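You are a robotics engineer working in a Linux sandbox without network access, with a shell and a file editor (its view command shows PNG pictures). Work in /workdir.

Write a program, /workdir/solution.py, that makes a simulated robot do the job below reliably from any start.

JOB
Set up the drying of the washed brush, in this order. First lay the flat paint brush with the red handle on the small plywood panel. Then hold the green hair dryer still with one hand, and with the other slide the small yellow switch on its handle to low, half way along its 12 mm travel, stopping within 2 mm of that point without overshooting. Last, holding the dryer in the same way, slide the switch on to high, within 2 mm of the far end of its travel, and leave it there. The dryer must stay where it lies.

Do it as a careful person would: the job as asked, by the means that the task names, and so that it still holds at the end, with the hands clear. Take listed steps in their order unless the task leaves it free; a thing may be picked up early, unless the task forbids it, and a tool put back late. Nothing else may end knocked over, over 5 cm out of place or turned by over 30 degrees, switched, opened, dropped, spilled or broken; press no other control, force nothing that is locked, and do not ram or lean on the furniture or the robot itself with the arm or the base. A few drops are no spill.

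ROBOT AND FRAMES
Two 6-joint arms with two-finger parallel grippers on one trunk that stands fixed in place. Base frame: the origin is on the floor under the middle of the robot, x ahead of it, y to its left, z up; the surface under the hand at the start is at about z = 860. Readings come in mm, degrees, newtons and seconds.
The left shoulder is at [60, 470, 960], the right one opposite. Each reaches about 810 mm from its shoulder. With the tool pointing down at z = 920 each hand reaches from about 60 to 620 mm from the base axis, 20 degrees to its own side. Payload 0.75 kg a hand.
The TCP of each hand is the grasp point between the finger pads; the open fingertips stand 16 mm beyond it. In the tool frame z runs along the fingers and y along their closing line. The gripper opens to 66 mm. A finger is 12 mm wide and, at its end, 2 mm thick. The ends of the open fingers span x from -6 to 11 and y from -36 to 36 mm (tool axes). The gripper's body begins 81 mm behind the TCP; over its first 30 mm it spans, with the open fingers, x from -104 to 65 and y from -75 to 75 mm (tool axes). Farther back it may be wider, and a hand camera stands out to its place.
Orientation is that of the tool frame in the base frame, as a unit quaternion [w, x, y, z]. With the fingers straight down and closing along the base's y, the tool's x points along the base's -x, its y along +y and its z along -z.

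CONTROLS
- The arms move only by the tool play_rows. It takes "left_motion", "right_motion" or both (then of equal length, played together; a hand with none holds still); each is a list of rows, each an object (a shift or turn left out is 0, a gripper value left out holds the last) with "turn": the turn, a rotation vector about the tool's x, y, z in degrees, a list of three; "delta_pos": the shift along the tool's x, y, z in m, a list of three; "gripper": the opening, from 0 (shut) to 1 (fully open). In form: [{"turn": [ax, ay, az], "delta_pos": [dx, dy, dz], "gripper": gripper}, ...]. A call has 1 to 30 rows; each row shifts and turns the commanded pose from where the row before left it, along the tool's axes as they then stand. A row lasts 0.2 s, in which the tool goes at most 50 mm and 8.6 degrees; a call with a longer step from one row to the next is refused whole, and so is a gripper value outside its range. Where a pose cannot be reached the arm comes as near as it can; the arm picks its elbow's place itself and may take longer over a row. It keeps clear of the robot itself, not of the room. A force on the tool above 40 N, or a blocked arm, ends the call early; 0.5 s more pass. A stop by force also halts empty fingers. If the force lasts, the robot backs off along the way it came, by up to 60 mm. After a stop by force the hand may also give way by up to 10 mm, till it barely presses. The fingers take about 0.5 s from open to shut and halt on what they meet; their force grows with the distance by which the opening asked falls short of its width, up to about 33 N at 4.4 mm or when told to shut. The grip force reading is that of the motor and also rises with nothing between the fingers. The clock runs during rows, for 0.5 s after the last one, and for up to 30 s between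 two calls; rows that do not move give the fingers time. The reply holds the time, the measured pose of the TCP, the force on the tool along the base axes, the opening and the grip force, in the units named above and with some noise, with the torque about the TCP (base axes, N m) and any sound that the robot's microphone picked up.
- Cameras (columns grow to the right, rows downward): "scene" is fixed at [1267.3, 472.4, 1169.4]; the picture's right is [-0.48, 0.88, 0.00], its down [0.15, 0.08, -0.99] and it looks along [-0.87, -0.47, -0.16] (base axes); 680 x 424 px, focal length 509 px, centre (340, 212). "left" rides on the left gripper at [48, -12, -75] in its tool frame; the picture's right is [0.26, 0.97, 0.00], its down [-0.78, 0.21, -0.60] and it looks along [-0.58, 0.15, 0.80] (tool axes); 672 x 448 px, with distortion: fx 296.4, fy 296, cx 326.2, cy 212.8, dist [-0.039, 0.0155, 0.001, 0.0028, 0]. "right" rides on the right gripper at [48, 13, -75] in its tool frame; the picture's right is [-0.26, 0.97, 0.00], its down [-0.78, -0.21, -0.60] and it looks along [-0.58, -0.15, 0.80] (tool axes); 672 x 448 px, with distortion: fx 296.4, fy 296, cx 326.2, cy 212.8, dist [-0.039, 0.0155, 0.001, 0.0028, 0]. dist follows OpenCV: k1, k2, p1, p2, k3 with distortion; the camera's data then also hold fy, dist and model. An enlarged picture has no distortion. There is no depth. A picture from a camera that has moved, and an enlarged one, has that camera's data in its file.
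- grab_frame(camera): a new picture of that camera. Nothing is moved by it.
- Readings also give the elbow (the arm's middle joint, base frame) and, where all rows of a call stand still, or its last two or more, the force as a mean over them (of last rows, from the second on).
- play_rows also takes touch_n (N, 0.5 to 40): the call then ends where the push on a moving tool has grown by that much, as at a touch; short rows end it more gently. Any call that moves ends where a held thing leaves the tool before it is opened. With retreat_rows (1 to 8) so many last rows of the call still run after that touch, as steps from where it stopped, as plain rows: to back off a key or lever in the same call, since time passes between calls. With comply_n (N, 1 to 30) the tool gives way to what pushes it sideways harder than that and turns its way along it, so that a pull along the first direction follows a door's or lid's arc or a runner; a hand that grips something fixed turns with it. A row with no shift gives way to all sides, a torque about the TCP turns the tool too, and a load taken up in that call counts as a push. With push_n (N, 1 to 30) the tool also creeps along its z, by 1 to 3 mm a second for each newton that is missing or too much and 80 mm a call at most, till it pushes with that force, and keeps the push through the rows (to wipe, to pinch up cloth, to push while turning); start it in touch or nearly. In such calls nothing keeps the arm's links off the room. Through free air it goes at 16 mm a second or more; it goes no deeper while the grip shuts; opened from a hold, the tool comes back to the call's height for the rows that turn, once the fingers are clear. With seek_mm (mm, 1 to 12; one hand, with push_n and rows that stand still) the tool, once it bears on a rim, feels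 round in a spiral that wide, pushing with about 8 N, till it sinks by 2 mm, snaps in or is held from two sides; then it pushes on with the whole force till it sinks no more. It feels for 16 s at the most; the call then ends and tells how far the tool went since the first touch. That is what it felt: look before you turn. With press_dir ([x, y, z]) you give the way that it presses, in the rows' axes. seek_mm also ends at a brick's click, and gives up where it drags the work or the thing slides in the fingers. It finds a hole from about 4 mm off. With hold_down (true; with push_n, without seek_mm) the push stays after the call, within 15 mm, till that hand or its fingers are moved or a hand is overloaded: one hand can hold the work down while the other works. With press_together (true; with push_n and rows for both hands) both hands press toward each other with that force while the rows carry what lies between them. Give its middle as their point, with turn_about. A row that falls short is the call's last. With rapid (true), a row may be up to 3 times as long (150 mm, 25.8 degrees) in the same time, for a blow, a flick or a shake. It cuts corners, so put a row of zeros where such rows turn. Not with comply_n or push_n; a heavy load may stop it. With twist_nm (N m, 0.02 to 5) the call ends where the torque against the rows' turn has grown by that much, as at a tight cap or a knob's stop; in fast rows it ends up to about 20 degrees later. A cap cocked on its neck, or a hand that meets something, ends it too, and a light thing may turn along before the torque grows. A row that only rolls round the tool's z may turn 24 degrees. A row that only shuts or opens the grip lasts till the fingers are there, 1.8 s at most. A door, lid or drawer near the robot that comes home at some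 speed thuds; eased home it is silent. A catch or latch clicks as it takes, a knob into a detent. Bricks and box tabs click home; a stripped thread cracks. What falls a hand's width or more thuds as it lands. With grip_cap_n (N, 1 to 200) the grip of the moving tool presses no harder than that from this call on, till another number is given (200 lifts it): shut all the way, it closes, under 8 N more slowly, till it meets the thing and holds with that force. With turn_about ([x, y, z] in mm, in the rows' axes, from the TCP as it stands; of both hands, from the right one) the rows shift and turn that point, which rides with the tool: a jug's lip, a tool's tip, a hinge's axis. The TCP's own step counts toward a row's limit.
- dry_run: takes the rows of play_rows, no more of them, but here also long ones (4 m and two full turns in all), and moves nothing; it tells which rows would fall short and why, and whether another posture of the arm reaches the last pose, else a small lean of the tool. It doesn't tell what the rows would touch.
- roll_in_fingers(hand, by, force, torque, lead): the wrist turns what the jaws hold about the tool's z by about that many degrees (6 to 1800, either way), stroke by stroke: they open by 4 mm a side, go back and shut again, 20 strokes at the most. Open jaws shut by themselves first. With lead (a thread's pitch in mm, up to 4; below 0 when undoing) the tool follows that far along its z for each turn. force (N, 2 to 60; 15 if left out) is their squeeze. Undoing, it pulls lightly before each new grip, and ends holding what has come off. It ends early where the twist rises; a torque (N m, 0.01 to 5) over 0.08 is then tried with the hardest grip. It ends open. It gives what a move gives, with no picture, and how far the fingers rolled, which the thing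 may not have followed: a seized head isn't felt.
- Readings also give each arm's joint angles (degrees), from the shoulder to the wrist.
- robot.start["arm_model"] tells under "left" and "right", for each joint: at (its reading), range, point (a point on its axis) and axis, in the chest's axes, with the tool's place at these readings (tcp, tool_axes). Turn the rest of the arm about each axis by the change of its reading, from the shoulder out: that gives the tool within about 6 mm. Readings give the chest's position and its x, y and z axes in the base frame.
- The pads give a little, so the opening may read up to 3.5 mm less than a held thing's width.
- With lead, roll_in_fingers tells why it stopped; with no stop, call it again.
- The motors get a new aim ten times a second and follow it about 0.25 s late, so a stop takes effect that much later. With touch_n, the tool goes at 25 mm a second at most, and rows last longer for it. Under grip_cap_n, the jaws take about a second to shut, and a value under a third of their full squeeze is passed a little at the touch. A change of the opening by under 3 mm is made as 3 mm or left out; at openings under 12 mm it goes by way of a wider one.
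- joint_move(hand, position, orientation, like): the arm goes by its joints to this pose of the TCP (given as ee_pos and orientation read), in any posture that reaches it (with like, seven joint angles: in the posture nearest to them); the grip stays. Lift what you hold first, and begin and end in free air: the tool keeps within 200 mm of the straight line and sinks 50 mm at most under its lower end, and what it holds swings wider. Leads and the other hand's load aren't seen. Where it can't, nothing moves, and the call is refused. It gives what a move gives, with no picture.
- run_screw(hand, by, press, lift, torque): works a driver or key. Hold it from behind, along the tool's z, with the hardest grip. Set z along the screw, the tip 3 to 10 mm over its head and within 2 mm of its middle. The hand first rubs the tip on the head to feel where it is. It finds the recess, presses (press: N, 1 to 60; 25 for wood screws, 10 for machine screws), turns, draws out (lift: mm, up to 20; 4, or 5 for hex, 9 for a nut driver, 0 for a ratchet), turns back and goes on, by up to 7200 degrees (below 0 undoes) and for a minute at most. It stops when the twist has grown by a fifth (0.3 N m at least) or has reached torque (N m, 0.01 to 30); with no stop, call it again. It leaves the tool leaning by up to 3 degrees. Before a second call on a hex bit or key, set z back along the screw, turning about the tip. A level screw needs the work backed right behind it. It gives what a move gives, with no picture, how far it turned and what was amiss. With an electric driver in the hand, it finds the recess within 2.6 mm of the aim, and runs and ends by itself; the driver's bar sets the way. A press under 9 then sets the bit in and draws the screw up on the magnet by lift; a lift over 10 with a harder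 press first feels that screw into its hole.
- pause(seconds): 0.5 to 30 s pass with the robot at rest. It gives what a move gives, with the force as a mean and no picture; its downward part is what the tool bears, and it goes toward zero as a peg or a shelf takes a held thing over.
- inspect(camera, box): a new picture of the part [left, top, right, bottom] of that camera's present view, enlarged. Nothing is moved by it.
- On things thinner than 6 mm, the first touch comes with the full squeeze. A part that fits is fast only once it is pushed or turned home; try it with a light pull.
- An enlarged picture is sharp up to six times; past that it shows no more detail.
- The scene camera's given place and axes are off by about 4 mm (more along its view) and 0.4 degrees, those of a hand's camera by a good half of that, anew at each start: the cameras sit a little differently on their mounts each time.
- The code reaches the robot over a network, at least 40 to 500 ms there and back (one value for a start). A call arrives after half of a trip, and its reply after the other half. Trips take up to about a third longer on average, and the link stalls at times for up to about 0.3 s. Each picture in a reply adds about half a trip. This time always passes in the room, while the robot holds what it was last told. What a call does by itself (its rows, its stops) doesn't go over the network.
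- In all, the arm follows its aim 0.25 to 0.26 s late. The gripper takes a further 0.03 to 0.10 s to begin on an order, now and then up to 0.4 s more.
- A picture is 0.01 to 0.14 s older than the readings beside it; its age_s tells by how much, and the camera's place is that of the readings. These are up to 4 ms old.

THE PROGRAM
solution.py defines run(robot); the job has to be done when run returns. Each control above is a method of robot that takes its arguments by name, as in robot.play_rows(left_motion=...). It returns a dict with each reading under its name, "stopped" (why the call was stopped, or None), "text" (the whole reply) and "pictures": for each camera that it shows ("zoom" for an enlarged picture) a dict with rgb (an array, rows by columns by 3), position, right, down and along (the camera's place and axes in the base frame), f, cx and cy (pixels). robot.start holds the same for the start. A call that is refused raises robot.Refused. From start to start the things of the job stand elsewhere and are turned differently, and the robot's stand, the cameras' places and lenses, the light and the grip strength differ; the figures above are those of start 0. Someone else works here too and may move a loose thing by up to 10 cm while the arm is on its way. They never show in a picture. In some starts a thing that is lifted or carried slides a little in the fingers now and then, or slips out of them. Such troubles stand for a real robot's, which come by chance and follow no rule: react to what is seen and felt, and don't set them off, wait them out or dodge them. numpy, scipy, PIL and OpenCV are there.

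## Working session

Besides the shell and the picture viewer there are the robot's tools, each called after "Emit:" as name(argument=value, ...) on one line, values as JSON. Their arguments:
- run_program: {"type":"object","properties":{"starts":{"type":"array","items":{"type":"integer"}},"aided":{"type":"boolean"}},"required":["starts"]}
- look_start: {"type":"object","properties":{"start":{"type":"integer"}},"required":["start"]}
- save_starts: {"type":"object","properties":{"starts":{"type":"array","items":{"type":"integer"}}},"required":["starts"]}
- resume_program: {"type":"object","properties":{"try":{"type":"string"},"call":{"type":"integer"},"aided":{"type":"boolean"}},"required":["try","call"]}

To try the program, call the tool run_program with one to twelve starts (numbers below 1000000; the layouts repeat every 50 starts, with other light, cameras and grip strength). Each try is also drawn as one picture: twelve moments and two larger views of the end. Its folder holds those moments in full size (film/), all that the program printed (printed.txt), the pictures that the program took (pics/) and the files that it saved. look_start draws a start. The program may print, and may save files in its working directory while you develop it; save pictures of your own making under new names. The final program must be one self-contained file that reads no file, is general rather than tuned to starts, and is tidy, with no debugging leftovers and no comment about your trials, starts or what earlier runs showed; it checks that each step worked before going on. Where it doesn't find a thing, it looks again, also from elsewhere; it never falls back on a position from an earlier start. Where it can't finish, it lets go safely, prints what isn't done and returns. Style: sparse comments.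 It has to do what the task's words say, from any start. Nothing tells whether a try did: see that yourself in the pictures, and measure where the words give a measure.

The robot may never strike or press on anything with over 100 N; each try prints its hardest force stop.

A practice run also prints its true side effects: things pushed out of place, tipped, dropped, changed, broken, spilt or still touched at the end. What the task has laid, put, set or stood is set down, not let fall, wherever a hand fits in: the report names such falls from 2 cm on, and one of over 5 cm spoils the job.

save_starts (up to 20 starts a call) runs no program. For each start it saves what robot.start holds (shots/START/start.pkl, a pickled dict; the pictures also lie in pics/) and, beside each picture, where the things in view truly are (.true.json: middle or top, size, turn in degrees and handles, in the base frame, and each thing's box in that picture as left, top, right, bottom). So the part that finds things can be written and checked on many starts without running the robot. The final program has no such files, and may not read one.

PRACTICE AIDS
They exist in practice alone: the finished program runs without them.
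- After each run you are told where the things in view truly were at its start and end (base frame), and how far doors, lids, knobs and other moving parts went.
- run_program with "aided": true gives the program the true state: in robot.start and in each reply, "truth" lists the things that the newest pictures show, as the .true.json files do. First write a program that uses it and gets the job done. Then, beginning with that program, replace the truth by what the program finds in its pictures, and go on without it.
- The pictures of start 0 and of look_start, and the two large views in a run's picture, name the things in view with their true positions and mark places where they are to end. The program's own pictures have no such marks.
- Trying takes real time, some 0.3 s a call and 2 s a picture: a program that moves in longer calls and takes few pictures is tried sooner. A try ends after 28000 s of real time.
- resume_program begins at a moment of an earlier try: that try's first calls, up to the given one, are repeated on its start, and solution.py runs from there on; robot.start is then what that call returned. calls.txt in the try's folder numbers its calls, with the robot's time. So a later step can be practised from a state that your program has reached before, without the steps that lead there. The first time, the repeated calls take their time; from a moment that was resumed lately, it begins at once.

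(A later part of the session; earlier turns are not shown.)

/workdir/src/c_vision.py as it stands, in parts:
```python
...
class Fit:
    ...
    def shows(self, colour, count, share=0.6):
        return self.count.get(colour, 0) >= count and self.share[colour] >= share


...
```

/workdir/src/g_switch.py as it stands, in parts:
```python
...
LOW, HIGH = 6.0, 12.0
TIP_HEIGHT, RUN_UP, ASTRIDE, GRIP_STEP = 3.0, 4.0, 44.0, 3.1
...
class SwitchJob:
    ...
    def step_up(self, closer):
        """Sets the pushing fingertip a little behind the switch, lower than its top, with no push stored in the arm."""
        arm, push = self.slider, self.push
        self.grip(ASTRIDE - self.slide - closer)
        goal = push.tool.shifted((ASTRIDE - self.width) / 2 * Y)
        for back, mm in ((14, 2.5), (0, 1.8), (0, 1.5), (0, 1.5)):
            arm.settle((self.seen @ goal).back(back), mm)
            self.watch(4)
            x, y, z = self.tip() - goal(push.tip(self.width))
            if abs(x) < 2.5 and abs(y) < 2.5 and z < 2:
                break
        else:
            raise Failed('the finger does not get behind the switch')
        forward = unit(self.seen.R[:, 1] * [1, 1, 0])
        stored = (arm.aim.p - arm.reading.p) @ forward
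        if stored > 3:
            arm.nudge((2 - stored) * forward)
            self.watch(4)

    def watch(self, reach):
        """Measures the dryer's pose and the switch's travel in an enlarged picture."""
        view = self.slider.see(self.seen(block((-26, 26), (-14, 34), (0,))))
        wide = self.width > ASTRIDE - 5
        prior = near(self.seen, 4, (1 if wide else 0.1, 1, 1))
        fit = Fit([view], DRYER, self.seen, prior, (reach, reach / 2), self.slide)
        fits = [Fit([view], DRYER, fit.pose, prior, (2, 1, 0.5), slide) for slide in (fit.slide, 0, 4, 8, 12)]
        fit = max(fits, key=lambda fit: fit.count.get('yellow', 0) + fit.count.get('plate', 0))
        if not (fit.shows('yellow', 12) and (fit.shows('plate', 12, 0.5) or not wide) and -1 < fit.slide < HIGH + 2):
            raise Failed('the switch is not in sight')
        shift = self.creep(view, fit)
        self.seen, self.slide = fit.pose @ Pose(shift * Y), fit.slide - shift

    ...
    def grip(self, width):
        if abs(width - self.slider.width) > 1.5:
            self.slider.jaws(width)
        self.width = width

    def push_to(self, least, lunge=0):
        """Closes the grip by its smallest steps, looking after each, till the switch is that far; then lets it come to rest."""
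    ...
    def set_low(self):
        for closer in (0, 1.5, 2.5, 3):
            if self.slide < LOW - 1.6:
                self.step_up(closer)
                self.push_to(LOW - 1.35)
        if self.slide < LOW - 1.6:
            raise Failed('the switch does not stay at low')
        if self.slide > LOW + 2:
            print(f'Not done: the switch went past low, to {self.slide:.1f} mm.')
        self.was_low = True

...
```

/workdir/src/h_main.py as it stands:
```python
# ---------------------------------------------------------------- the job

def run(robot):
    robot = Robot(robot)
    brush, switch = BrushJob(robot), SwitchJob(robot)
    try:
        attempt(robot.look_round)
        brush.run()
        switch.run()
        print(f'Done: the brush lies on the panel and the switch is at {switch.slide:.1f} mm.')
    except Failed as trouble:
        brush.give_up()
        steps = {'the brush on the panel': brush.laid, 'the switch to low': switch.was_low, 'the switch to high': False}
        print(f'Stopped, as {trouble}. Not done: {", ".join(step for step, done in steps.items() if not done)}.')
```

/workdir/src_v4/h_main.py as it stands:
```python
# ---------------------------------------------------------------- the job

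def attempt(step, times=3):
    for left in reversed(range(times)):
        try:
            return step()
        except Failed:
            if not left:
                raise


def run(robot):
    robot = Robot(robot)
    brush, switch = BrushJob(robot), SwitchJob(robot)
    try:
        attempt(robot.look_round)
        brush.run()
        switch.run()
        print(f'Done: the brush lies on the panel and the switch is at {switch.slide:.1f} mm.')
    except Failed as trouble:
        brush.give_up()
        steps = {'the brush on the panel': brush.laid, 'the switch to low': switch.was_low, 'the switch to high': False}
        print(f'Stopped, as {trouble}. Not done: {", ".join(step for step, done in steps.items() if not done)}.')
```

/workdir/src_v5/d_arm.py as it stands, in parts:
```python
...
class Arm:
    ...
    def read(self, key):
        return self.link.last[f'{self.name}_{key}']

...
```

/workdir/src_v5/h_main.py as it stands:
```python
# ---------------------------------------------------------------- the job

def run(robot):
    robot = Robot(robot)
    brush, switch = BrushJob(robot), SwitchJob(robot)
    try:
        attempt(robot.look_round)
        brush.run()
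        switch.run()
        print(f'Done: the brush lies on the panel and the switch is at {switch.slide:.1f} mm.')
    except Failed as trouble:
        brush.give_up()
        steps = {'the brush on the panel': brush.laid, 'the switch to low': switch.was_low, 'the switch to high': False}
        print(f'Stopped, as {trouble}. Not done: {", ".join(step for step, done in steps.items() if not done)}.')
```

```bash
cd /workdir && cat src/f_brush.py dev/dbg.py; ls runs | tail -15
```

```text
# ---------------------------------------------------------------- the brush

ENDS = {'handle': (-76, 0, 30.3), 'ferrule': (36, 180, 50.5)}  # place along the brush, the camera's heading, width
LEANS = (25, 18, 32, 38, 10, 2, -10)


def brush_grip(end, lean):
    """The tool in the brush's frame, leaning away from the other end, with its fingertips level with the underside."""
    x, facing, _ = ENDS[end]
    R = rot(Z, facing) @ rot(Y, -lean) @ DOWN
    return Pose((x, 0, 5 * abs(R[2, 0]) - 8) - R @ (3.7, 0, 16), R)


def way_in(grip):
    """Two poses from which the camera sees the middle of the brush, and the grip itself."""
    return [grip @ Pose((25, 0, -90)), grip @ Pose((10, 0, -30)), grip]


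def finger_gap(cord, end, opening):
    """How far the cord keeps from the fingertips and the space between them."""
    return np.maximum(abs(cord[:, 0] - ENDS[end][0]) - 8, abs(cord[:, 1]) - opening / 2 - 2).min()


def way_out(end, grip, tipping, draw):
    """Poses that lift the brush, draw it back and tip it, with its free end kept low, so that a cord across it slides off."""
    x = ENDS[end][0]
    return [Pose((x + np.sign(x) * draw * share, 0, 45 + (110 + abs(x)) * math.sin(math.radians(tipping * share))),
                 rot(Y, -np.sign(x) * tipping * share)) @ Pose(-x * X) @ grip for share in np.linspace(0, 1, 5 if tipping else 1)]


class BrushJob:
    def __init__(self, robot):
        self.robot, self.brush, self.panel = robot, robot.brush, robot.panel
        self.left, self.right = robot.left, robot.right
        self.end, self.laid = None, False

    def run(self):
        for _ in range(10):
            try:
                if not (self.left.held or self.right.held):
                    self.pick()
                if self.right.held:
                    self.hand_over()
                self.set_down()
                self.check_laid()
                return
            except Failed as trouble:
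                print(f'Brush: {trouble}.')
                self.recover()
        raise Failed('the brush could not be brought to the panel')

    def recover(self):
        for arm in (self.left, self.right):
            if arm.width < 8:
                arm.held = None
            if not arm.held:
                with contextlib.suppress(Failed):
                    self.robot.withdraw(arm)
                    self.robot.park(arm)

    def give_up(self):
        """Puts a brush that is still held back where it lay, and takes the hands away."""
        self.recover()
        for arm in (self.left, self.right):
            with contextlib.suppress(Failed):
                if arm.held:
                    goal = self.brush.pose @ arm.held.inv
                    for q in arm.postures([goal.shifted(45 * Z)]) or ():
                        self.robot.go(arm, q)
                    self.release(arm, arm.pose.shifted((goal.p - arm.pose.p) * Z))

    def check_laid(self):
        for distance in (380, 300):
            view, panel = self.robot.look_at(self.left, self.panel, distance)
            self.panel.pose = self.brush.pose = self.panel.resting(panel)
            fit = self.brush.find(view, 2, 20)
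            if fit and (abs(panel.inv(fit.pose([(-100, 0, 0), (100, 20, 0), (100, -20, 0)]))) < (128, 103, 35)).all():
                self.laid = True
                return
        raise Failed('the brush does not lie on the panel')

    def grips(self, arm, seen, cord):
        """Ways to take the brush, best first: the end, the grip, the opening, and the way out."""
        options, across = [], cord[brush_gaps(cord) < 2, 0]
        for end, (x, _, width) in ENDS.items():
            opening = np.clip(2 * finger_gap(cord, end, 0) - 8, width + 12, min(OPEN, width + 20))
            crowded = max(0, 4 - finger_gap(cord, end, opening)) / 2 + 10 * any(across * np.sign(x) > abs(x) - 8)
            tippings = {72: 0, 64: 0.7, 56: 2, 48: 5, 0: 20} if len(across) else {0: 0}
            for lean, turn, tipping, draw in itertools.product(LEANS, (0, -8, 8), tippings, (0, 80) if len(across) else (0,)):
                grip = brush_grip(end, lean).twisted([0, 0, 0, 0, 0, turn])
                out = way_out(end, grip, tipping, draw)
                postures = arm.postures([seen @ pose for pose in way_in(grip) + out])
                if postures is None:
                    continue
                gap = min(self.robot.room(arm.balls(q, opening, grip.inv if k > 2 else None), ('table', 'panel'))
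                          for k, q in enumerate(postures))
                if gap > 6:
                    cost = max(map(arm.strain, postures[:4])) + abs(lean - 22) / 8 + abs(turn) / 3 + max(0, 30 - gap) / 6
                    options.append((cost + tippings[tipping] + draw / 200 + crowded + (end == 'ferrule'), end, grip, opening, out))
        return [option[1:] for option in sorted(options, key=lambda option: option[0])]

    def pick(self):
        robot = self.robot
        robot.spot(self.brush)
        for arm in (self.left, self.right) if self.brush.pose.p[1] > -120 else (self.right,):
            view, seen = robot.look_at(arm, self.brush, 390)
            self.brush.pose = seen
            for end, grip, opening, out in self.grips(arm, seen, find_cord(view, seen, robot.dryer.pose))[:25]:
                if self.placings(grip.inv) if arm is self.left else self.meeting(end, grip.inv):
                    return self.lift(arm, end, grip, opening, out)
        raise Failed('neither hand has a way to take the brush')

    def lift(self, arm, end, grip, opening, out):
        robot, seen = self.robot, self.brush.pose
        robot.go(arm, arm.postures(way_in(seen @ grip))[0])
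        for pose, mm in zip(way_in(grip), (8, 4)):
            arm.settle(seen @ pose, 3)
            seen = robot.track(arm, self.brush, seen, mm, 1.5)
        if not np.less(seen.gap(self.brush.pose), (25, 10)).all():
            raise Failed('the brush has been moved')
        arm.jaws(opening)
        arm.settle((seen @ grip).shifted(28 * Z), 2.5)
        if arm.lower(seen @ grip, 6, 6):
            arm.nudge(6 * Z)
        self.take(arm, end, seen)
        arm.nudge(45 * Z, pace=10)
        if len(out) > 1:
            arm.follow([seen @ pose for pose in out])
            arm.nudge(25 * Z, pace=3)
        self.check(arm)

    def take(self, arm, end, seen):
        arm.jaws(0)
        if not -6 < arm.width - ENDS[end][2] < 3:
            raise Failed(f'the {arm.name} hand has missed the {end}')
        self.end, arm.held = end, arm.pose.inv @ seen

    def check(self, arm):
        if arm.width < 8:
            raise Failed(f'the brush has slipped out of the {arm.name} hand')

    def takings(self, end, brush, giving):
        """Ways for the left hand to take an end of the brush from the right one: cost, first posture and grip."""
        left, others = self.left, self.right.balls(giving, OPEN)
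        for lean in (10, 16, 22, 28, 34, 42):
            grip = brush_grip(end, lean)
            postures = left.postures(way_in(brush @ grip))
            if postures:
                balls = np.vstack([left.balls(q, OPEN) for q in postures])
                gap, apart = self.robot.room(balls), ball_gaps(balls, others).min()
                if gap > 5 and apart > 10:
                    tight = max(0, 40 - apart) / 6 + max(0, 25 - gap) / 2 + max(0, 65 - postures[0][2]) / 12
                    yield max(map(left.strain, postures)) + tight + abs(lean - 22) / 12, postures[0], grip

    def meeting(self, end, held):
        """The lowest good place for the left hand to take the other end: the postures of both arms, and that end."""
        other, options = next(name for name in ENDS if name != end), []
        for z in range(50, 160, 15):
            for x, y, turn in itertools.product((370, 420, 470), (-60, 0, 60, 120), (-20, 0, 20)):
                brush = Pose((x, y, TABLE + z), rot(Z, 90 + ENDS[end][1] + turn))
                giving = self.right.postures([brush @ held.inv, (brush @ held.inv).back(60)])
                if giving and self.robot.room(self.right.balls(giving[0], OPEN, held)) > 25:
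                    cost = max(map(self.right.strain, giving)) + abs(x - 430) / 100 + z / 40
                    options += [(cost + more, giving[0], taking, other) for more, taking, _ in self.takings(other, brush, giving[0])]
            best = min(options, key=lambda option: option[0], default=None)
            if best and best[0] < 2 + z / 40:
                break
        return best and best[1:]

    def hand_over(self):
        robot, left, right = self.robot, self.left, self.right
        plan = self.meeting(self.end, right.held)
        if plan is None:
            raise Failed('there is no place for the hands to meet')
        giving, taking, end = plan
        robot.go(right, giving)
        right.settle(right.tool(giving), 5)
        self.check(right)
        robot.go(left, taking)
        seen = robot.track(left, self.brush, right.pose @ right.held, 12, 3)
        right.held = right.pose.inv @ seen
        options = list(self.takings(end, seen, right.joints))
        if not options:
            raise Failed('the left hand cannot reach the brush')
        grip = min(options, key=lambda option: option[0])[2]
        for pose in way_in(grip)[:2]:
            left.settle(seen @ pose, 3)
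            seen = robot.track(left, self.brush, seen, 5, 2)
        self.check(right)
        left.settle((seen @ grip).back(-2), 1.5)
        self.take(left, end, seen)
        right.held = None
        robot.withdraw(right)
        robot.park(right)
        self.check(left)

    def placings(self, held):
        """Poses of the left hand that lay the brush in the middle of the panel, best first."""
        options = []
        for facing, turn in itertools.product((0, 180), range(-36, 37, 12)):
            goal = self.panel.pose @ Pose(8 * Z, rot(Z, facing + turn)) @ held.inv
            postures = self.left.postures([goal.shifted(45 * Z), goal, goal.back(70)])
            if postures:
                gap = min(self.robot.room(self.left.balls(q, OPEN), ('panel',)) for q in postures)
                if gap > 8:
                    cost = max(map(self.left.strain, postures)) + abs(turn) / 20 + max(0, 35 - gap) / 6
                    options.append((cost + abs(postures[0] - self.left.joints).max() / 150, goal, postures[0]))
        return sorted(options, key=lambda option: option[0])

    def set_down(self):
        robot, arm = self.robot, self.left
        for _ in range(3):
            options = self.placings(arm.held)
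            if not options:
                raise Failed('the left hand cannot reach the panel')
            _, goal, start = options[0]
            robot.go(arm, start)
            self.check(arm)
            if not robot.has_moved(self.panel):
                break
        arm.settle(goal.shifted(40 * Z), 5)
        self.release(arm, goal)

    def release(self, arm, goal):
        arm.lower(goal, 6, 15)
        arm.nudge(5 * Z)
        arm.held = None
        self.robot.withdraw(arm)
        self.robot.park(arm)


import pickle, time
np.set_printoptions(precision=1, suppress=True, linewidth=200)
LOG, TRUTH, BRIEF = [], {}, []
import builtins
_DBG = open('dbg.txt', 'w')
def print(*a, **k):
    builtins.print(*a, file=_DBG, flush=True)
    if not str(a[0]).startswith(' ') or 'stopped' in str(a[0]): BRIEF.append('c%d ' % NCALL[0] + ' '.join(map(str, a))[:200])
_call = Link.call
NCALL = [0]
def _logged(self, name, **kw):
    r = _call(self, name, **kw); NCALL[0] += 1
    TRUTH.update({t['name']: t for t in r.get('truth', [])})
    if r.get('stopped'): print('   [stopped]', NCALL[0], r['stopped'][:90])
    if 'sound' in r.get('text', '').lower() or 'heard' in r.get('text', '').lower(): print('   [sound]', NCALL[0], [l for l in r['text'].split('\n') if 'sound' in l.lower() or 'heard' in l.lower()])
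    if r.get('pictures'):
        pic = dict(list(r['pictures'].values())[0]); pic['jpg'] = cv2.imencode('.jpg', pic.pop('rgb'), [1, 97])[1]
        LOG.append(dict(cam=kw['camera'], zoom=name == 'inspect', pic=pic, state={k: v for k, v in self.last.items() if k not in ('pictures', 'text', 'truth', 'arm_model')}, truth=dict(TRUTH)))
    return r
Link.call = _logged
def true_poses(T):
    out={}
    if 'paint brush' in T: b=T['paint brush']; out['brush']=Pose(b['centre'],rot(Z,b['yaw']))
    if 'plywood painting panel' in T: b=T['plywood painting panel']; out['panel']=Pose(np.add(b['centre'],[0,0,9]),rot(Z,b['yaw']))
    if 'hair dryer' in T:
        b=T['hair dryer']; rock=0 if b['tilt']<=8 else math.sqrt(b['tilt']**2-7.8**2)
        R=rot(Z,b['yaw'])@rot(X,7.7)@rot(Y,-rock); out['dryer']=Pose(np.array(b['centre'])+R@[41.6,-13,16],R)
    return out
_init = Link.__init__
def _init2(self, robot):
    _init(self, robot); TRUTH.update({t['name']: t for t in robot.start.get('truth', [])})
Link.__init__ = _init2
def _draw(view, shape, fit):
    im = (255 * (np.clip(view.sharp, 0, 255) / 255.) ** 0.75).astype(np.uint8); im[view.hidden > 0] = im[view.hidden > 0] // 2 + np.array([0, 0, 60], np.uint8)
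    if fit:
        for c, P, n in outline(view, shape, fit.pose, fit.slide):
            for u in view.project(P): cv2.circle(im, tuple(int(k) for k in u * 8), 6, (255, 0, 255), -1, cv2.LINE_AA, 3)
    return im
NFIT = [0]
def _report(tag, name, view, shape, fit):
    NFIT[0] += 1
    cv2.imwrite('f%03d_%s_%s.jpg' % (NFIT[0], tag, name), _draw(view, shape, fit)[..., ::-1])
    t = true_poses(TRUTH).get(name)
    if fit is None: print('  f%03d c%d %s %s NONE' % (NFIT[0], NCALL[0], tag, name)); return
    if view.f > 500 and name == 'dryer' and tag == 'fit' and min(fit.share.get('yellow', 0), fit.share.get('plate', 0)) > 0.65: return
    print('  f%03d c%d %s %s' % (NFIT[0], NCALL[0], tag, name), fit.pose.p, '%.1f' % fit.pose.yaw, 'up', np.degrees(fit.pose.R[2, :2]), 'err', t and t.twist(fit.pose), {k: (v, round(fit.share[k], 2)) for k, v in fit.count.items()}, flush=True)
_find = Thing.find
INFIND = [0]
def _find2(self, view, *a):
    INFIND[0] = 1
    try: f = _find(self, view, *a)
    finally: INFIND[0] = 0
    _report('find', self.name, view, self.shape, f); return f
Thing.find = _find2
_fit = Fit.__init__
FITS = []
def _fit2(self, views, shape, *a, **k):
    _fit(self, views, shape, *a, **k)
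    name = 'brush' if shape is BRUSH else 'dryer' if shape is DRYER else 'panel' if shape is PANEL else None
    if name and not INFIND[0]: FITS.append((name, views[-1], shape, self))
Fit.__init__ = _fit2
def _reporting(cls, name):
    f = getattr(cls, name)
    def g(self, *a, **k):
        FITS.clear(); r = None
        try:
            r = f(self, *a, **k); return r
        finally:
            pose = r or getattr(self, 'seen', None)
            if FITS: _report('fit', *max(FITS, key=lambda t: 1e4 * (t[3].pose is pose) + sum(t[3].count.values())))
    setattr(cls, name, g)
_reporting(Robot, 'track'); _reporting(SwitchJob, 'watch')
def _trace(cls, name, after=None):
    f = getattr(cls, name)
    def g(self, *a, **k):
        t = time.process_time(); c = NCALL[0]
        r = f(self, *a, **k)
        print(' %s c%d-%d %.1fs' % (name, c, NCALL[0], time.process_time() - t), after(self, r, *a, **k) if after else '', flush=True)
        return r
    setattr(cls, name, g)
_trace(Arm, 'settle', lambda s, r, goal, *a, **k: f'{s.name} miss {s.pose.twist(goal)} lag {s.aim.twist(s.reading)[:3]}')
_trace(Arm, 'lower', lambda s, r, *a, **k: f'{s.name} {r} tip {s.pose([3.7, 0, 16])} F {s.read("force")}')
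_trace(Arm, 'jaws', lambda s, r, *a, **k: f'{s.name} {a} w {s.width} F {s.read("grip_force")}')
_trace(Robot, 'learn', lambda s, r, arm, t, seen: f'{r} {arm.name} {t.name} L {s.left.offsets} R {s.right.offsets} up {np.degrees(t.pose.R[2, :2])} err {true_poses(TRUTH).get(t.name, Pose()).twist(t.pose)} lens {arm.lens.p} {arm.calibrated}')
_trace(Robot, 'go', lambda s, r, arm, q: f'{arm.name} {q} miss {arm.pose.twist(arm.tool(q))[:3]} w {arm.width}')
def _sw(s, r, *a):
    t = TRUTH.get('hair dryer switch', {}); d = TRUTH.get('hair dryer', {})
    return f"w {s.width:.1f}/{s.slider.width} tip {s.tip()} s {s.slide:.2f} true {t.get('now')} off {s.tip()[1] - s.slide:.1f} dryer {d.get('centre')} {d.get('yaw')} {d.get('tilt')}"
_trace(SwitchJob, 'watch', _sw)
_trace(SwitchJob, 'plan', lambda s, r: f'holder {s.holder.name} w {s.hold.width} cost {s.hold.cost:.1f} at {s.hold.tool.p} z {s.hold.tool.R[:, 2]} push {s.push.cost:.1f} x {s.push.tool.R[:, 0]} z {s.push.tool.R[:, 2]}')
_trace(SwitchJob, 'push_to', lambda s, r, *a: BRIEF.append('s=%.1f/%s' % (s.slide, TRUTH.get('hair dryer switch', {}).get('now'))))
_trace(SwitchJob, 'take_hold', lambda s, r: BRIEF.append('hold %s %d/%.0f' % (s.holder.name, s.hold.width, s.holder.width)))
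_trace(BrushJob, 'check_laid', lambda s, r: BRIEF.append('laid c%d' % NCALL[0]))
_trace(BrushJob, 'lift', lambda s, r, arm, end, grip, opening, out: (len(out) > 1 and BRIEF.append(f'tip {out[0].gap(out[-1])[1]:.0f}'), opening))
_trace(BrushJob, 'take', lambda s, r, arm, end, seen: (BRIEF.append(f'{arm.name} {end}'), f'{arm.name} {end} in hand {arm.held.inv([3.7, 0, 16])}', 'true', arm.pose([3.7, 0, 16]) - true_poses(TRUTH).get('brush', Pose()).p))
_cord = find_cord
def find_cord(view, brush, dryer):
    C = _cord(view, brush, dryer); im = _draw(view, BRUSH, None)
    for u in view.project(brush(C[:-1])): cv2.circle(im, tuple(int(k) for k in u * 8), 6, (0, 255, 0), -1, cv2.LINE_AA, 3)
    cv2.imwrite('f%03d_cord.jpg' % NFIT[0], im[..., ::-1]); print('  cord gap', brush_gaps(C).min(), {e: finger_gap(C, e, ENDS[e][2]) for e in ENDS}); return C
_run = run
def run(robot):
    try: _run(robot)
    finally:
        pickle.dump(LOG, open('log.pkl', 'wb')); builtins.print(' | '.join(BRIEF))
023_start59
023_start60
023_start61
024_start51
024_start54
024_start55
024_start59
024_start62
024_start63
024_start64
024_start65
024_start66
024_start67
024_start68
024_start69
```

```bash
cd /workdir && for d in runs/024_* runs/023_*; do echo -n "$d: "; grep -o 's=[-0-9.]*/[-0-9.a-zA-Z]*' $d/printed.txt | tr '\n' ' '; echo; done; for d in runs/024_*; do echo $d; grep ' watch ' $d/dbg.txt | awk '{for(i=1;i<=NF;i++){if($i=="s")s=$(i+1); if($i=="true")t=$(i+1)}; printf "%s/%s ", s,t}'; echo; done
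```

```text
runs/024_start51: s=5.1/5.1 s=11.9/12.0 
runs/024_start54: s=6.1/6.1 s=11.9/12.0 
runs/024_start55: s=5.7/5.7 s=12.0/12.0 
runs/024_start59: s=3.8/3.9 s=5.5/5.6 s=11.9/12.0 
runs/024_start62: s=0.1/0.0 s=4.0/3.9 s=5.6/5.5 s=12.1/12.0 
runs/024_start63: s=7.1/7.1 s=12.0/12.0 
runs/024_start64: s=5.4/5.4 s=12.0/12.0 
runs/024_start65: s=5.4/5.4 s=11.9/12.0 
runs/024_start66: s=6.0/5.9 s=11.9/12.0 
runs/024_start67: s=5.1/5.0 s=12.0/12.0 
runs/024_start68: s=5.1/5.1 s=12.0/12.0 
runs/024_start69: s=5.5/5.4 s=12.1/12.0 
runs/023_start50: s=6.8/7.1 s=11.9/12.0 
runs/023_start51: s=4.9/4.9 s=11.9/12.0 
runs/023_start52: s=4.8/4.9 s=11.9/12.0 
runs/023_start53: s=4.9/4.9 s=12.0/12.0 
runs/023_start54: s=1.6/0.8 s=5.1/4.3 
runs/023_start55: s=5.7/5.7 s=12.3/12.0 
runs/023_start56: s=0.0/0.1 s=6.0/6.0 s=12.1/12.0 
runs/023_start57: s=5.3/5.3 s=12.1/12.0 
runs/023_start58: s=4.6/4.6 s=12.0/12.0 
runs/023_start59: s=4.7/3.9 s=7.9/7.9 s=11.9/12.0 
runs/023_start60: s=2.2/1.8 s=5.4/5.1 s=12.3/12.0 
runs/023_start61: s=4.8/4.7 s=12.2/12.0 
runs/024_start51
-0.03/-0.0 -0.13/-0.0 -0.15/-0.0 -0.14/-0.0 0.14/0.0 1.31/1.4 2.09/2.1 3.33/3.3 5.11/5.1 5.09/5.1 5.69/5.7 11.84/12.0 11.91/12.0 11.95/12.0 
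runs/024_start54
-0.16/-0.0 -0.07/-0.0 -0.02/-0.0 0.07/-0.0 0.24/0.1 1.42/1.4 3.20/3.2 4.60/4.6 6.00/6.1 6.10/6.1 6.93/6.9 11.91/12.0 11.90/12.0 11.83/12.0 
runs/024_start55
-0.03/-0.0 -0.04/-0.0 -0.11/0.0 -0.01/-0.0 0.32/0.3 1.07/0.8 1.86/1.9 3.97/3.8 5.66/5.7 5.75/5.7 6.41/6.5 12.13/11.9 12.03/12.0 12.17/12.0 
runs/024_start59
-0.05/-0.0 -0.01/-0.0 0.03/-0.0 0.03/-0.0 0.21/-0.0 0.45/0.4 0.76/0.7 1.57/1.5 2.94/2.9 4.40/4.1 3.77/3.9 0.08/0.0 -0.05/-0.0 -0.06/-0.0 -0.01/-0.0 0.05/-0.0 0.06/-0.0 0.20/0.1 0.53/0.5 1.81/1.8 3.91/3.9 5.62/5.6 5.52/5.6 6.42/6.4 6.44/6.5 6.73/6.7 7.69/7.7 8.28/8.3 11.90/12.0 11.97/12.0 11.96/12.0 12.01/12.0 
runs/024_start62
0.00/-0.0 0.02/-0.0 0.04/-0.0 0.09/-0.0 0.21/0.1 0.39/0.4 0.80/0.8 2.00/2.1 2.01/2.2 3.59/3.8 0.09/0.0 0.08/0.0 0.11/-0.0 0.30/0.2 0.50/0.4 0.99/0.9 2.27/2.2 2.71/2.6 2.94/2.8 4.22/4.1 4.02/3.9 0.20/0.0 0.64/0.5 0.32/0.2 1.58/1.5 3.86/3.8 5.50/5.4 5.55/5.5 12.04/12.0 12.11/12.0 12.07/12.0 
runs/024_start63
-0.02/-0.0 -0.03/-0.0 -0.06/-0.0 -0.01/0.0 0.07/0.1 0.28/0.3 0.71/0.7 1.78/1.9 4.35/4.4 7.04/7.1 7.07/7.1 11.96/12.0 11.96/12.0 11.94/12.0 
runs/024_start64
-0.06/-0.0 -0.04/-0.0 -0.03/-0.0 0.04/-0.0 0.11/0.0 0.95/0.8 1.90/1.8 3.22/3.1 5.46/5.3 5.36/5.4 11.96/12.0 11.97/12.0 12.01/12.0 
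runs/024_start65
-0.09/-0.0 -0.06/-0.0 0.48/-0.0 0.12/-0.0 0.27/-0.0 0.39/0.1 0.58/0.4 0.98/0.8 2.45/2.4 3.81/3.7 5.41/5.4 5.37/5.4 6.61/6.6 11.87/11.9 11.93/12.0 11.91/12.0 
runs/024_start66
-0.02/-0.0 0.27/-0.0 0.00/-0.0 0.01/-0.0 -0.03/-0.0 0.19/0.3 1.85/2.0 3.47/3.7 5.64/5.8 5.95/5.9 6.09/6.2 11.45/11.7 11.89/12.0 11.87/12.0 
runs/024_start67
-0.05/-0.0 -0.04/-0.0 0.01/-0.0 0.06/-0.0 0.04/-0.0 0.12/0.1 1.62/1.7 3.25/3.3 5.03/5.0 5.09/5.0 5.03/5.0 8.18/8.2 11.91/12.0 12.01/12.0 11.99/12.0 
runs/024_start68
-0.01/-0.0 -0.01/-0.0 0.02/-0.0 0.07/-0.0 0.08/-0.0 0.30/0.2 0.61/0.5 1.93/1.9 3.69/3.6 5.17/5.1 5.12/5.1 5.12/5.1 5.27/5.2 11.95/11.9 12.02/12.0 12.04/12.0 
runs/024_start69
0.03/-0.0 0.02/-0.0 0.00/-0.0 0.02/-0.0 0.06/0.0 0.66/0.5 0.88/0.8 1.88/1.8 2.60/2.7 3.83/3.8 5.48/5.4 5.50/5.4 5.43/5.4 12.05/12.0 12.09/12.0 11.88/12.0 
```

```bash
cd /workdir && cp -r src src_v6 && python3 - <<'E'
p='src/g_switch.py'; s=open(p).read()
s=s.replace("self.grip(ASTRIDE - self.slide - closer)","self.grip(ASTRIDE - self.slide * self.was_low - closer)")
s=s.replace("""        if not (fit.shows('yellow', 12) and (fit.shows('plate', 12, 0.5) or not wide) and -1 < fit.slide < HIGH + 2):
""","""        plate = fit.shows('plate', 12, 0.5) or fit.shows('plate', 30, 0.35) or not wide
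        if not (fit.shows('yellow', 12) and plate and -1 < fit.slide < HIGH + 2):
""")
s=s.replace("""            if self.slide < LOW - 1.6:
                self.step_up(closer)
                self.push_to(LOW - 1.35)
        if self.slide < LOW - 1.6:""","""            if self.slide < LOW - 1.7:
                self.step_up(closer)
                self.push_to(LOW - 1.65)
        if self.slide < LOW - 1.7:""")
s=s.rstrip('\n')+'\n\n\n'
open(p,'w').write(s)
E
diff src_v6/g_switch.py src/g_switch.py; ./build.sh src/h_main.py
```

```text
183c183
<         self.grip(ASTRIDE - self.slide - closer)
---
>         self.grip(ASTRIDE - self.slide * self.was_low - closer)
207c207,208
<         if not (fit.shows('yellow', 12) and (fit.shows('plate', 12, 0.5) or not wide) and -1 < fit.slide < HIGH + 2):
---
>         plate = fit.shows('plate', 12, 0.5) or fit.shows('plate', 30, 0.35) or not wide
>         if not (fit.shows('yellow', 12) and plate and -1 < fit.slide < HIGH + 2):
259c260
<             if self.slide < LOW - 1.6:
---
>             if self.slide < LOW - 1.7:
261,262c262,263
<                 self.push_to(LOW - 1.35)
<         if self.slide < LOW - 1.6:
---
>                 self.push_to(LOW - 1.65)
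>         if self.slide < LOW - 1.7:
278a280,281
> 
> 
1505 solution.py
```

Emit:
run_program(starts=[100,102,103,104,106,107,108,109,110,111,112,113], aided=true)

```text
start 100: the program ran to its end; ended at 236 s after 145 calls; force stops 0; side effects: none; picture: runs/025_start100/film.png
truly, at the start (base frame, mm): paint brush middle [552.0, -397.0, 868.0], turned -136.0 degrees; plywood painting panel middle [406.0, 245.0, 869.0], turned 85.0 degrees; hair dryer middle [401.0, -119.0, 891.0], turned -140.0 degrees; hair dryer switch middle [358.0, -134.0, 910.0], slid to -0.0 (shut 0.0, open 12.0); spray can cap middle [635.0, 500.0, 1034.0], turned -80.0 degrees; black spray can middle [635.0, 500.0, 943.0], turned -80.0 degrees; webbing spray can middle [597.0, 672.0, 929.0], turned -53.0 degrees; spray can cap middle [770.0, 465.0, 1034.0], turned -105.0 degrees; white spray can middle [770.0, 465.0, 943.0], turned -105.0 degrees; grey painted glass shard middle [421.0, 856.0, 865.0], turned -90.0 degrees
truly, at the end (base frame, mm): paint brush middle [408.0, 241.0, 886.0], turned 83.0 degrees; plywood painting panel middle [408.0, 245.0, 869.0], turned 85.0 degrees; hair dryer middle [400.0, -120.0, 891.0], turned -140.0 degrees; hair dryer switch middle [366.0, -144.0, 912.0], slid to 12.0 (shut 0.0, open 12.0); spray can cap middle [635.0, 500.0, 1034.0], turned -80.0 degrees; hair dryer impeller middle [400.0, -206.0, 900.0], turned to 290317.0 degrees (shut 0.0, open 360.0); spray can cap middle [770.0, 465.0, 1034.0], turned -105.0 degrees
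truly, parts that move: hair dryer switch slides from 0 (shut) to 12 (open) mm: -0 at the start, -0 to 12 on the way, 12 at the end; spray nozzle slides from 0 (shut) to 3 (open) mm: -0 at the start, -0 to -0 on the way, -0 at the end; hair dryer impeller turns from 0 (shut) to 360 (open) degrees: 290317 at the start, 290317 to 290317 on the way, 290317 at the end
right handle | tip 72 | left ferrule | laid c83 | hold left 38/40 | s=4.9/4.9 | s=12.0/12.0 | c145 Done: the brush lies on the panel and the switch is at 11.9 mm.

start 102: the program ran to its end; ended at 228 s after 146 calls; force stops 0; side effects: none; picture: runs/025_start102/film.png
truly, at the start (base frame, mm): paint brush middle [502.0, -392.0, 868.0], turned -6.0 degrees; plywood painting panel middle [477.0, 322.0, 869.0], turned -26.0 degrees; hair dryer middle [437.0, -105.0, 888.0], turned -60.0 degrees
truly, at the end (base frame, mm): paint brush middle [472.0, 333.0, 886.0], turned 145.0 degrees; plywood painting panel middle [476.0, 322.0, 869.0], turned -26.0 degrees; hair dryer middle [439.0, -108.0, 888.0], turned -60.0 degrees; hair dryer switch middle [455.0, -143.0, 915.0], slid to 12.0 (shut 0.0, open 12.0); black spray can middle [685.0, 500.0, 943.0], turned -80.0 degrees; webbing spray can middle [647.0, 672.0, 929.0], turned -53.0 degrees
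truly, parts that move: hair dryer switch slides from 0 (shut) to 12 (open) mm: -0 at the start, -0 to 12 on the way, 12 at the end; hair dryer impeller turns from 0 (shut) to 360 (open) degrees: -0.3 at the start, -0.3 to -0.3 on the way, -0.3 at the end
right handle | left ferrule | laid c84 | hold left 54/56 | s=5.4/5.5 | s=12.1/12.0 | c146 Done: the brush lies on the panel and the switch is at 12.1 mm.

start 103: the program ran to its end; ended at 215 s after 147 calls; force stops 0; side effects: none; picture: runs/025_start103/film.png
truly, at the start (base frame, mm): paint brush middle [499.0, -448.0, 868.0], turned -24.0 degrees; plywood painting panel middle [427.0, 259.0, 869.0], turned 122.0 degrees; hair dryer middle [427.0, -207.0, 890.0], turned -34.0 degrees; hair dryer switch middle [451.0, -241.0, 915.0], slid to -0.0 (shut 0.0, open 12.0); hair dryer impeller middle [509.0, -182.0, 906.0], turned to -1.2 degrees (shut 0.0, open 360.0)
truly, at the end (base frame, mm): paint brush middle [444.0, 259.0, 886.0], turned -59.0 degrees; plywood painting panel middle [430.0, 262.0, 869.0], turned 122.0 degrees; hair dryer middle [430.0, -205.0, 889.0], turned -33.0 degrees; hair dryer switch middle [460.0, -229.0, 917.0], slid to 12.0 (shut 0.0, open 12.0); spray can cap middle [635.0, 450.0, 1034.0], turned -80.0 degrees; black spray can middle [635.0, 450.0, 943.0], turned -80.0 degrees; webbing spray can middle [597.0, 622.0, 929.0], turned -53.0 degrees; hair dryer impeller middle [512.0, -180.0, 906.0], turned to 241931.9 degrees (shut 0.0, open 360.0)
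truly, parts that move: hair dryer switch slides from 0 (shut) to 12 (open) mm: -0 at the start, -0 to 12 on the way, 12 at the end; hair dryer impeller turns from 0 (shut) to 360 (open) degrees: -1.2 at the start, -1.4 to 241932 on the way, 241932 at the end
right ferrule | tip 72 | left handle | laid c80 | hold left 54/56 | s=4.7/4.7 | s=12.0/12.0 | c147 Done: the brush lies on the panel and the switch is at 12.0 mm.

start 104: the program ran to its end; ended at 297 s after 178 calls; force stops 0; side effects: none; picture: runs/025_start104/film.png
truly, at the start (base frame, mm): paint brush middle [561.0, -303.0, 868.0], turned -126.0 degrees; plywood painting panel middle [435.0, 290.0, 869.0], turned 161.0 degrees; hair dryer middle [441.0, -46.0, 888.0], turned -118.0 degrees; hair dryer switch middle [409.0, -73.0, 913.0], slid to -0.0 (shut 0.0, open 12.0)
truly, at the end (base frame, mm): paint brush middle [429.0, 294.0, 886.0], turned 175.0 degrees; plywood painting panel middle [435.0, 290.0, 869.0], turned 161.0 degrees; hair dryer middle [441.0, -49.0, 888.0], turned -118.0 degrees; hair dryer switch middle [420.0, -81.0, 915.0], slid to 12.0 (shut 0.0, open 12.0)
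truly, parts that move: hair dryer switch slides from 0 (shut) to 12 (open) mm: -0 at the start, -0 to 12 on the way, 12 at the end; hair dryer impeller turns from 0 (shut) to 360 (open) degrees: -1.7 at the start, -1.7 to -1.7 on the way, -1.7 at the end
right handle | tip 72 | left ferrule | laid c82 | hold left 38/40 | s=0.0/0.0 | s=5.3/5.4 | s=11.9/12.0 | c178 Done: the brush lies on the panel and the switch is at 11.8 mm.

start 106: the program ran to its end; ended at 224 s after 144 calls; force stops 0; side effects: none; picture: runs/025_start106/film.png
truly, at the start (base frame, mm): paint brush middle [487.0, -420.0, 868.0], turned -50.0 degrees; plywood painting panel middle [473.0, 315.0, 869.0], turned -146.0 degrees; hair dryer middle [554.0, -86.0, 891.0], turned 90.0 degrees; hair dryer switch middle [570.0, -44.0, 911.0], slid to -0.0 (shut 0.0, open 12.0)
truly, at the end (base frame, mm): paint brush middle [471.0, 316.0, 886.0], turned -145.0 degrees; plywood painting panel middle [473.0, 315.0, 869.0], turned -146.0 degrees; hair dryer middle [554.0, -84.0, 891.0], turned 89.0 degrees; hair dryer switch middle [558.0, -42.0, 912.0], slid to 12.0 (shut 0.0, open 12.0)
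truly, parts that move: hair dryer switch slides from 0 (shut) to 12 (open) mm: -0 at the start, -0 to 12 on the way, 12 at the end; hair dryer impeller turns from 0 (shut) to 360 (open) degrees: -1.6 at the start, -1.6 to 183396 on the way, 183396 at the end
right handle | left ferrule | laid c77 | hold right 54/56 | s=4.7/4.7 | s=12.2/12.0 | c144 Done: the brush lies on the panel and the switch is at 12.0 mm.

start 107: the program ran to its end; ended at 212 s after 145 calls; force stops 0; side effects: none; picture: runs/025_start107/film.png
truly, at the start (base frame, mm): paint brush middle [454.0, -329.0, 868.0], turned 47.0 degrees; plywood painting panel middle [409.0, 250.0, 869.0], turned -118.0 degrees; hair dryer middle [444.0, -83.0, 888.0], turned -19.0 degrees; hair dryer switch middle [475.0, -110.0, 914.0], slid to -0.0 (shut 0.0, open 12.0); hair dryer impeller middle [516.0, -38.0, 906.0], turned to -0.5 degrees (shut 0.0, open 360.0)
truly, at the end (base frame, mm): paint brush middle [412.0, 263.0, 886.0], turned 65.0 degrees; plywood painting panel middle [409.0, 250.0, 869.0], turned -118.0 degrees; hair dryer middle [447.0, -83.0, 888.0], turned -18.0 degrees; hair dryer switch middle [482.0, -99.0, 915.0], slid to 12.0 (shut 0.0, open 12.0)
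truly, parts that move: hair dryer switch slides from 0 (shut) to 12 (open) mm: -0 at the start, -0 to 12 on the way, 12 at the end; hair dryer impeller turns from 0 (shut) to 360 (open) degrees: -0.5 at the start, -0.5 to 215293 on the way, 215293 at the end; spray nozzle slides from 0 (shut) to 3 (open) mm: -0 at the start, -0 to -0 on the way, -0 at the end
right handle | tip 64 | left ferrule | laid c79 | hold left 54/56 | s=5.3/5.2 | s=11.7/12.0 | c145 Done: the brush lies on the panel and the switch is at 12.0 mm.

start 108: the program ran to its end; ended at 235 s after 175 calls; force stops 0; side effects: none; picture: runs/025_start108/film.png
truly, at the start (base frame, mm): paint brush middle [434.0, -343.0, 868.0], turned -157.0 degrees; plywood painting panel middle [463.0, 327.0, 869.0], turned 106.0 degrees; hair dryer middle [499.0, -23.0, 888.0], turned -22.0 degrees; hair dryer switch middle [529.0, -52.0, 914.0], slid to -0.0 (shut 0.0, open 12.0); hair dryer impeller middle [573.0, 18.0, 906.0], turned to -0.3 degrees (shut 0.0, open 360.0)
truly, at the end (base frame, mm): paint brush middle [465.0, 337.0, 886.0], turned 110.0 degrees; plywood painting panel middle [461.0, 326.0, 869.0], turned 107.0 degrees; hair dryer middle [500.0, -22.0, 888.0], turned -22.0 degrees; hair dryer switch middle [534.0, -39.0, 915.0], slid to 12.0 (shut 0.0, open 12.0)
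truly, parts that move: hair dryer switch slides from 0 (shut) to 12 (open) mm: -0 at the start, -0 to 12 on the way, 12 at the end; hair dryer impeller turns from 0 (shut) to 360 (open) degrees: -0.3 at the start, -0.3 to 181669 on the way, 181669 at the end
right handle | left ferrule | laid c76 | hold left 54/56 | s=4.1/3.8 | s=4.7/4.5 | s=12.0/12.0 | c175 Done: the brush lies on the panel and the switch is at 12.1 mm.

start 109: the program ran to its end; ended at 211 s after 153 calls; force stops 0; side effects: none; picture: runs/025_start109/film.png
truly, at the start (base frame, mm): paint brush middle [482.0, -402.0, 868.0], turned 95.0 degrees; plywood painting panel middle [478.0, 160.0, 869.0], turned -30.0 degrees; hair dryer middle [517.0, -128.0, 888.0], turned -109.0 degrees; hair dryer switch middle [490.0, -159.0, 913.0], slid to -0.0 (shut 0.0, open 12.0); spray can cap middle [685.0, 450.0, 1034.0], turned -80.0 degrees; spray nozzle middle [647.0, 622.0, 1008.0], slid to -0.0 (shut 0.0, open 3.0); black spray can middle [685.0, 450.0, 943.0], turned -80.0 degrees; webbing spray can middle [647.0, 622.0, 929.0], turned -53.0 degrees
truly, at the end (base frame, mm): paint brush middle [477.0, 155.0, 886.0], turned 125.0 degrees; plywood painting panel middle [478.0, 161.0, 869.0], turned -30.0 degrees; hair dryer middle [517.0, -130.0, 888.0], turned -109.0 degrees; hair dryer switch middle [500.0, -165.0, 915.0], slid to 12.0 (shut 0.0, open 12.0)
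truly, parts that move: hair dryer switch slides from 0 (shut) to 12 (open) mm: -0 at the start, -0 to 12 on the way, 12 at the end; spray nozzle slides from 0 (shut) to 3 (open) mm: -0 at the start, -0 to -0 on the way, -0 at the end; hair dryer impeller turns from 0 (shut) to 360 (open) degrees: -0.8 at the start, -0.8 to -0.8 on the way, -0.8 at the end
right handle | tip 72 | left ferrule | laid c76 | hold left 38/40 | s=5.3/5.2 | s=11.9/12.0 | c153 Done: the brush lies on the panel and the switch is at 11.9 mm.

start 110: the program ran to its end; ended at 337 s after 190 calls; force stops 0; side effects: none; picture: runs/025_start110/film.png
truly, at the start (base frame, mm): paint brush middle [451.0, -420.0, 868.0], turned 34.0 degrees; plywood painting panel middle [491.0, 277.0, 869.0], turned 103.0 degrees; hair dryer middle [560.0, -58.0, 891.0], turned -3.0 degrees; hair dryer switch middle [601.0, -75.0, 911.0], slid to -0.0 (shut 0.0, open 12.0); hair dryer impeller middle [619.0, 5.0, 900.0], turned to -1.4 degrees (shut 0.0, open 360.0)
truly, at the end (base frame, mm): paint brush middle [497.0, 273.0, 886.0], turned 102.0 degrees; plywood painting panel middle [490.0, 277.0, 869.0], turned 103.0 degrees; hair dryer middle [556.0, -58.0, 888.0], turned -2.0 degrees; hair dryer switch middle [594.0, -63.0, 915.0], slid to 12.0 (shut 0.0, open 12.0)
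truly, parts that move: hair dryer switch slides from 0 (shut) to 12 (open) mm: -0 at the start, -0 to 12 on the way, 12 at the end; hair dryer impeller turns from 0 (shut) to 360 (open) degrees: -1.4 at the start, -1.5 to 317748 on the way, 317748 at the end
right handle | left ferrule | laid c86 | hold left 54/57 | s=4.2/4.1 | s=5.5/5.6 | s=11.9/12.0 | c190 Done: the brush lies on the panel and the switch is at 11.8 mm.

start 111: the program ran to its end; ended at 257 s after 166 calls; force stops 0; side effects: none; picture: runs/025_start111/film.png
truly, at the start (base frame, mm): paint brush middle [423.0, -364.0, 868.0], turned -139.0 degrees; plywood painting panel middle [439.0, 342.0, 869.0], turned 104.0 degrees; hair dryer middle [479.0, 1.0, 891.0], turned 31.0 degrees; hair dryer switch middle [522.0, 10.0, 911.0], slid to -0.0 (shut 0.0, open 12.0)
truly, at the end (base frame, mm): paint brush middle [444.0, 339.0, 886.0], turned 103.0 degrees; plywood painting panel middle [439.0, 342.0, 869.0], turned 104.0 degrees; hair dryer middle [479.0, 2.0, 891.0], turned 31.0 degrees; hair dryer switch middle [516.0, 21.0, 912.0], slid to 12.0 (shut 0.0, open 12.0)
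truly, parts that move: hair dryer switch slides from 0 (shut) to 12 (open) mm: -0 at the start, -0 to 12 on the way, 12 at the end
right handle | left ferrule | laid c70 | hold left 54/56 | s=0.1/0.0 | s=5.6/5.2 | s=12.3/12.0 | c166 Done: the brush lies on the panel and the switch is at 12.1 mm.

start 112: the program ran to its end; ended at 296 s after 206 calls; force stops 0; side effects: none; picture: runs/025_start112/film.png
truly, at the start (base frame, mm): paint brush middle [538.0, -350.0, 868.0], turned 24.0 degrees; plywood painting panel middle [404.0, 219.0, 869.0], turned -12.0 degrees; hair dryer middle [508.0, -135.0, 891.0], turned 170.0 degrees; hair dryer switch middle [470.0, -112.0, 910.0], slid to -0.0 (shut 0.0, open 12.0)
truly, at the end (base frame, mm): paint brush middle [413.0, 237.0, 886.0], turned -7.0 degrees; plywood painting panel middle [404.0, 221.0, 869.0], turned -12.0 degrees; hair dryer middle [505.0, -135.0, 891.0], turned 170.0 degrees; hair dryer switch middle [465.0, -124.0, 912.0], slid to 12.0 (shut 0.0, open 12.0)
truly, parts that move: hair dryer switch slides from 0 (shut) to 12 (open) mm: -0 at the start, -0 to 12 on the way, 12 at the end; hair dryer impeller turns from 0 (shut) to 360 (open) degrees: -1.8 at the start, -1.8 to -1.8 on the way, -1.8 at the end
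right handle | left ferrule | laid c74 | hold right 54/55 | s=0.1/0.0 | s=0.1/0.0 | s=6.9/6.8 | s=12.1/12.0 | c206 Done: the brush lies on the panel and the switch is at 12.1 mm.

start 113: the program ran to its end; ended at 232 s after 140 calls; force stops 0; side effects: none; picture: runs/025_start113/film.png
truly, at the start (base frame, mm): paint brush middle [465.0, -385.0, 868.0], turned -102.0 degrees; plywood painting panel middle [404.0, 270.0, 869.0], turned -60.0 degrees; hair dryer middle [448.0, -93.0, 891.0], turned -141.0 degrees; hair dryer switch middle [406.0, -108.0, 910.0], slid to -0.0 (shut 0.0, open 12.0); hair dryer impeller middle [446.0, -180.0, 900.0], turned to -0.3 degrees (shut 0.0, open 360.0)
truly, at the end (base frame, mm): paint brush middle [407.0, 277.0, 886.0], turned -56.0 degrees; plywood painting panel middle [402.0, 269.0, 869.0], turned -59.0 degrees; hair dryer middle [450.0, -93.0, 891.0], turned -143.0 degrees; hair dryer switch middle [415.0, -116.0, 912.0], slid to 12.0 (shut 0.0, open 12.0); spray can cap middle [635.0, 450.0, 1034.0], turned -80.0 degrees; black spray can middle [635.0, 450.0, 943.0], turned -80.0 degrees; hair dryer impeller middle [445.0, -179.0, 900.0], turned to 297877.2 degrees (shut 0.0, open 360.0); spray can cap middle [770.0, 415.0, 1034.0], turned -105.0 degrees
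truly, parts that move: hair dryer switch slides from 0 (shut) to 12 (open) mm: -0 at the start, -0 to 12 on the way, 12 at the end; hair dryer impeller turns from 0 (shut) to 360 (open) degrees: -0.3 at the start, -0.3 to 297877 on the way, 297877 at the end
right ferrule | left handle | laid c70 | hold left 38/40 | s=5.9/6.0 | s=11.9/12.0 | c140 Done: the brush lies on the panel and the switch is at 11.9 mm.
```

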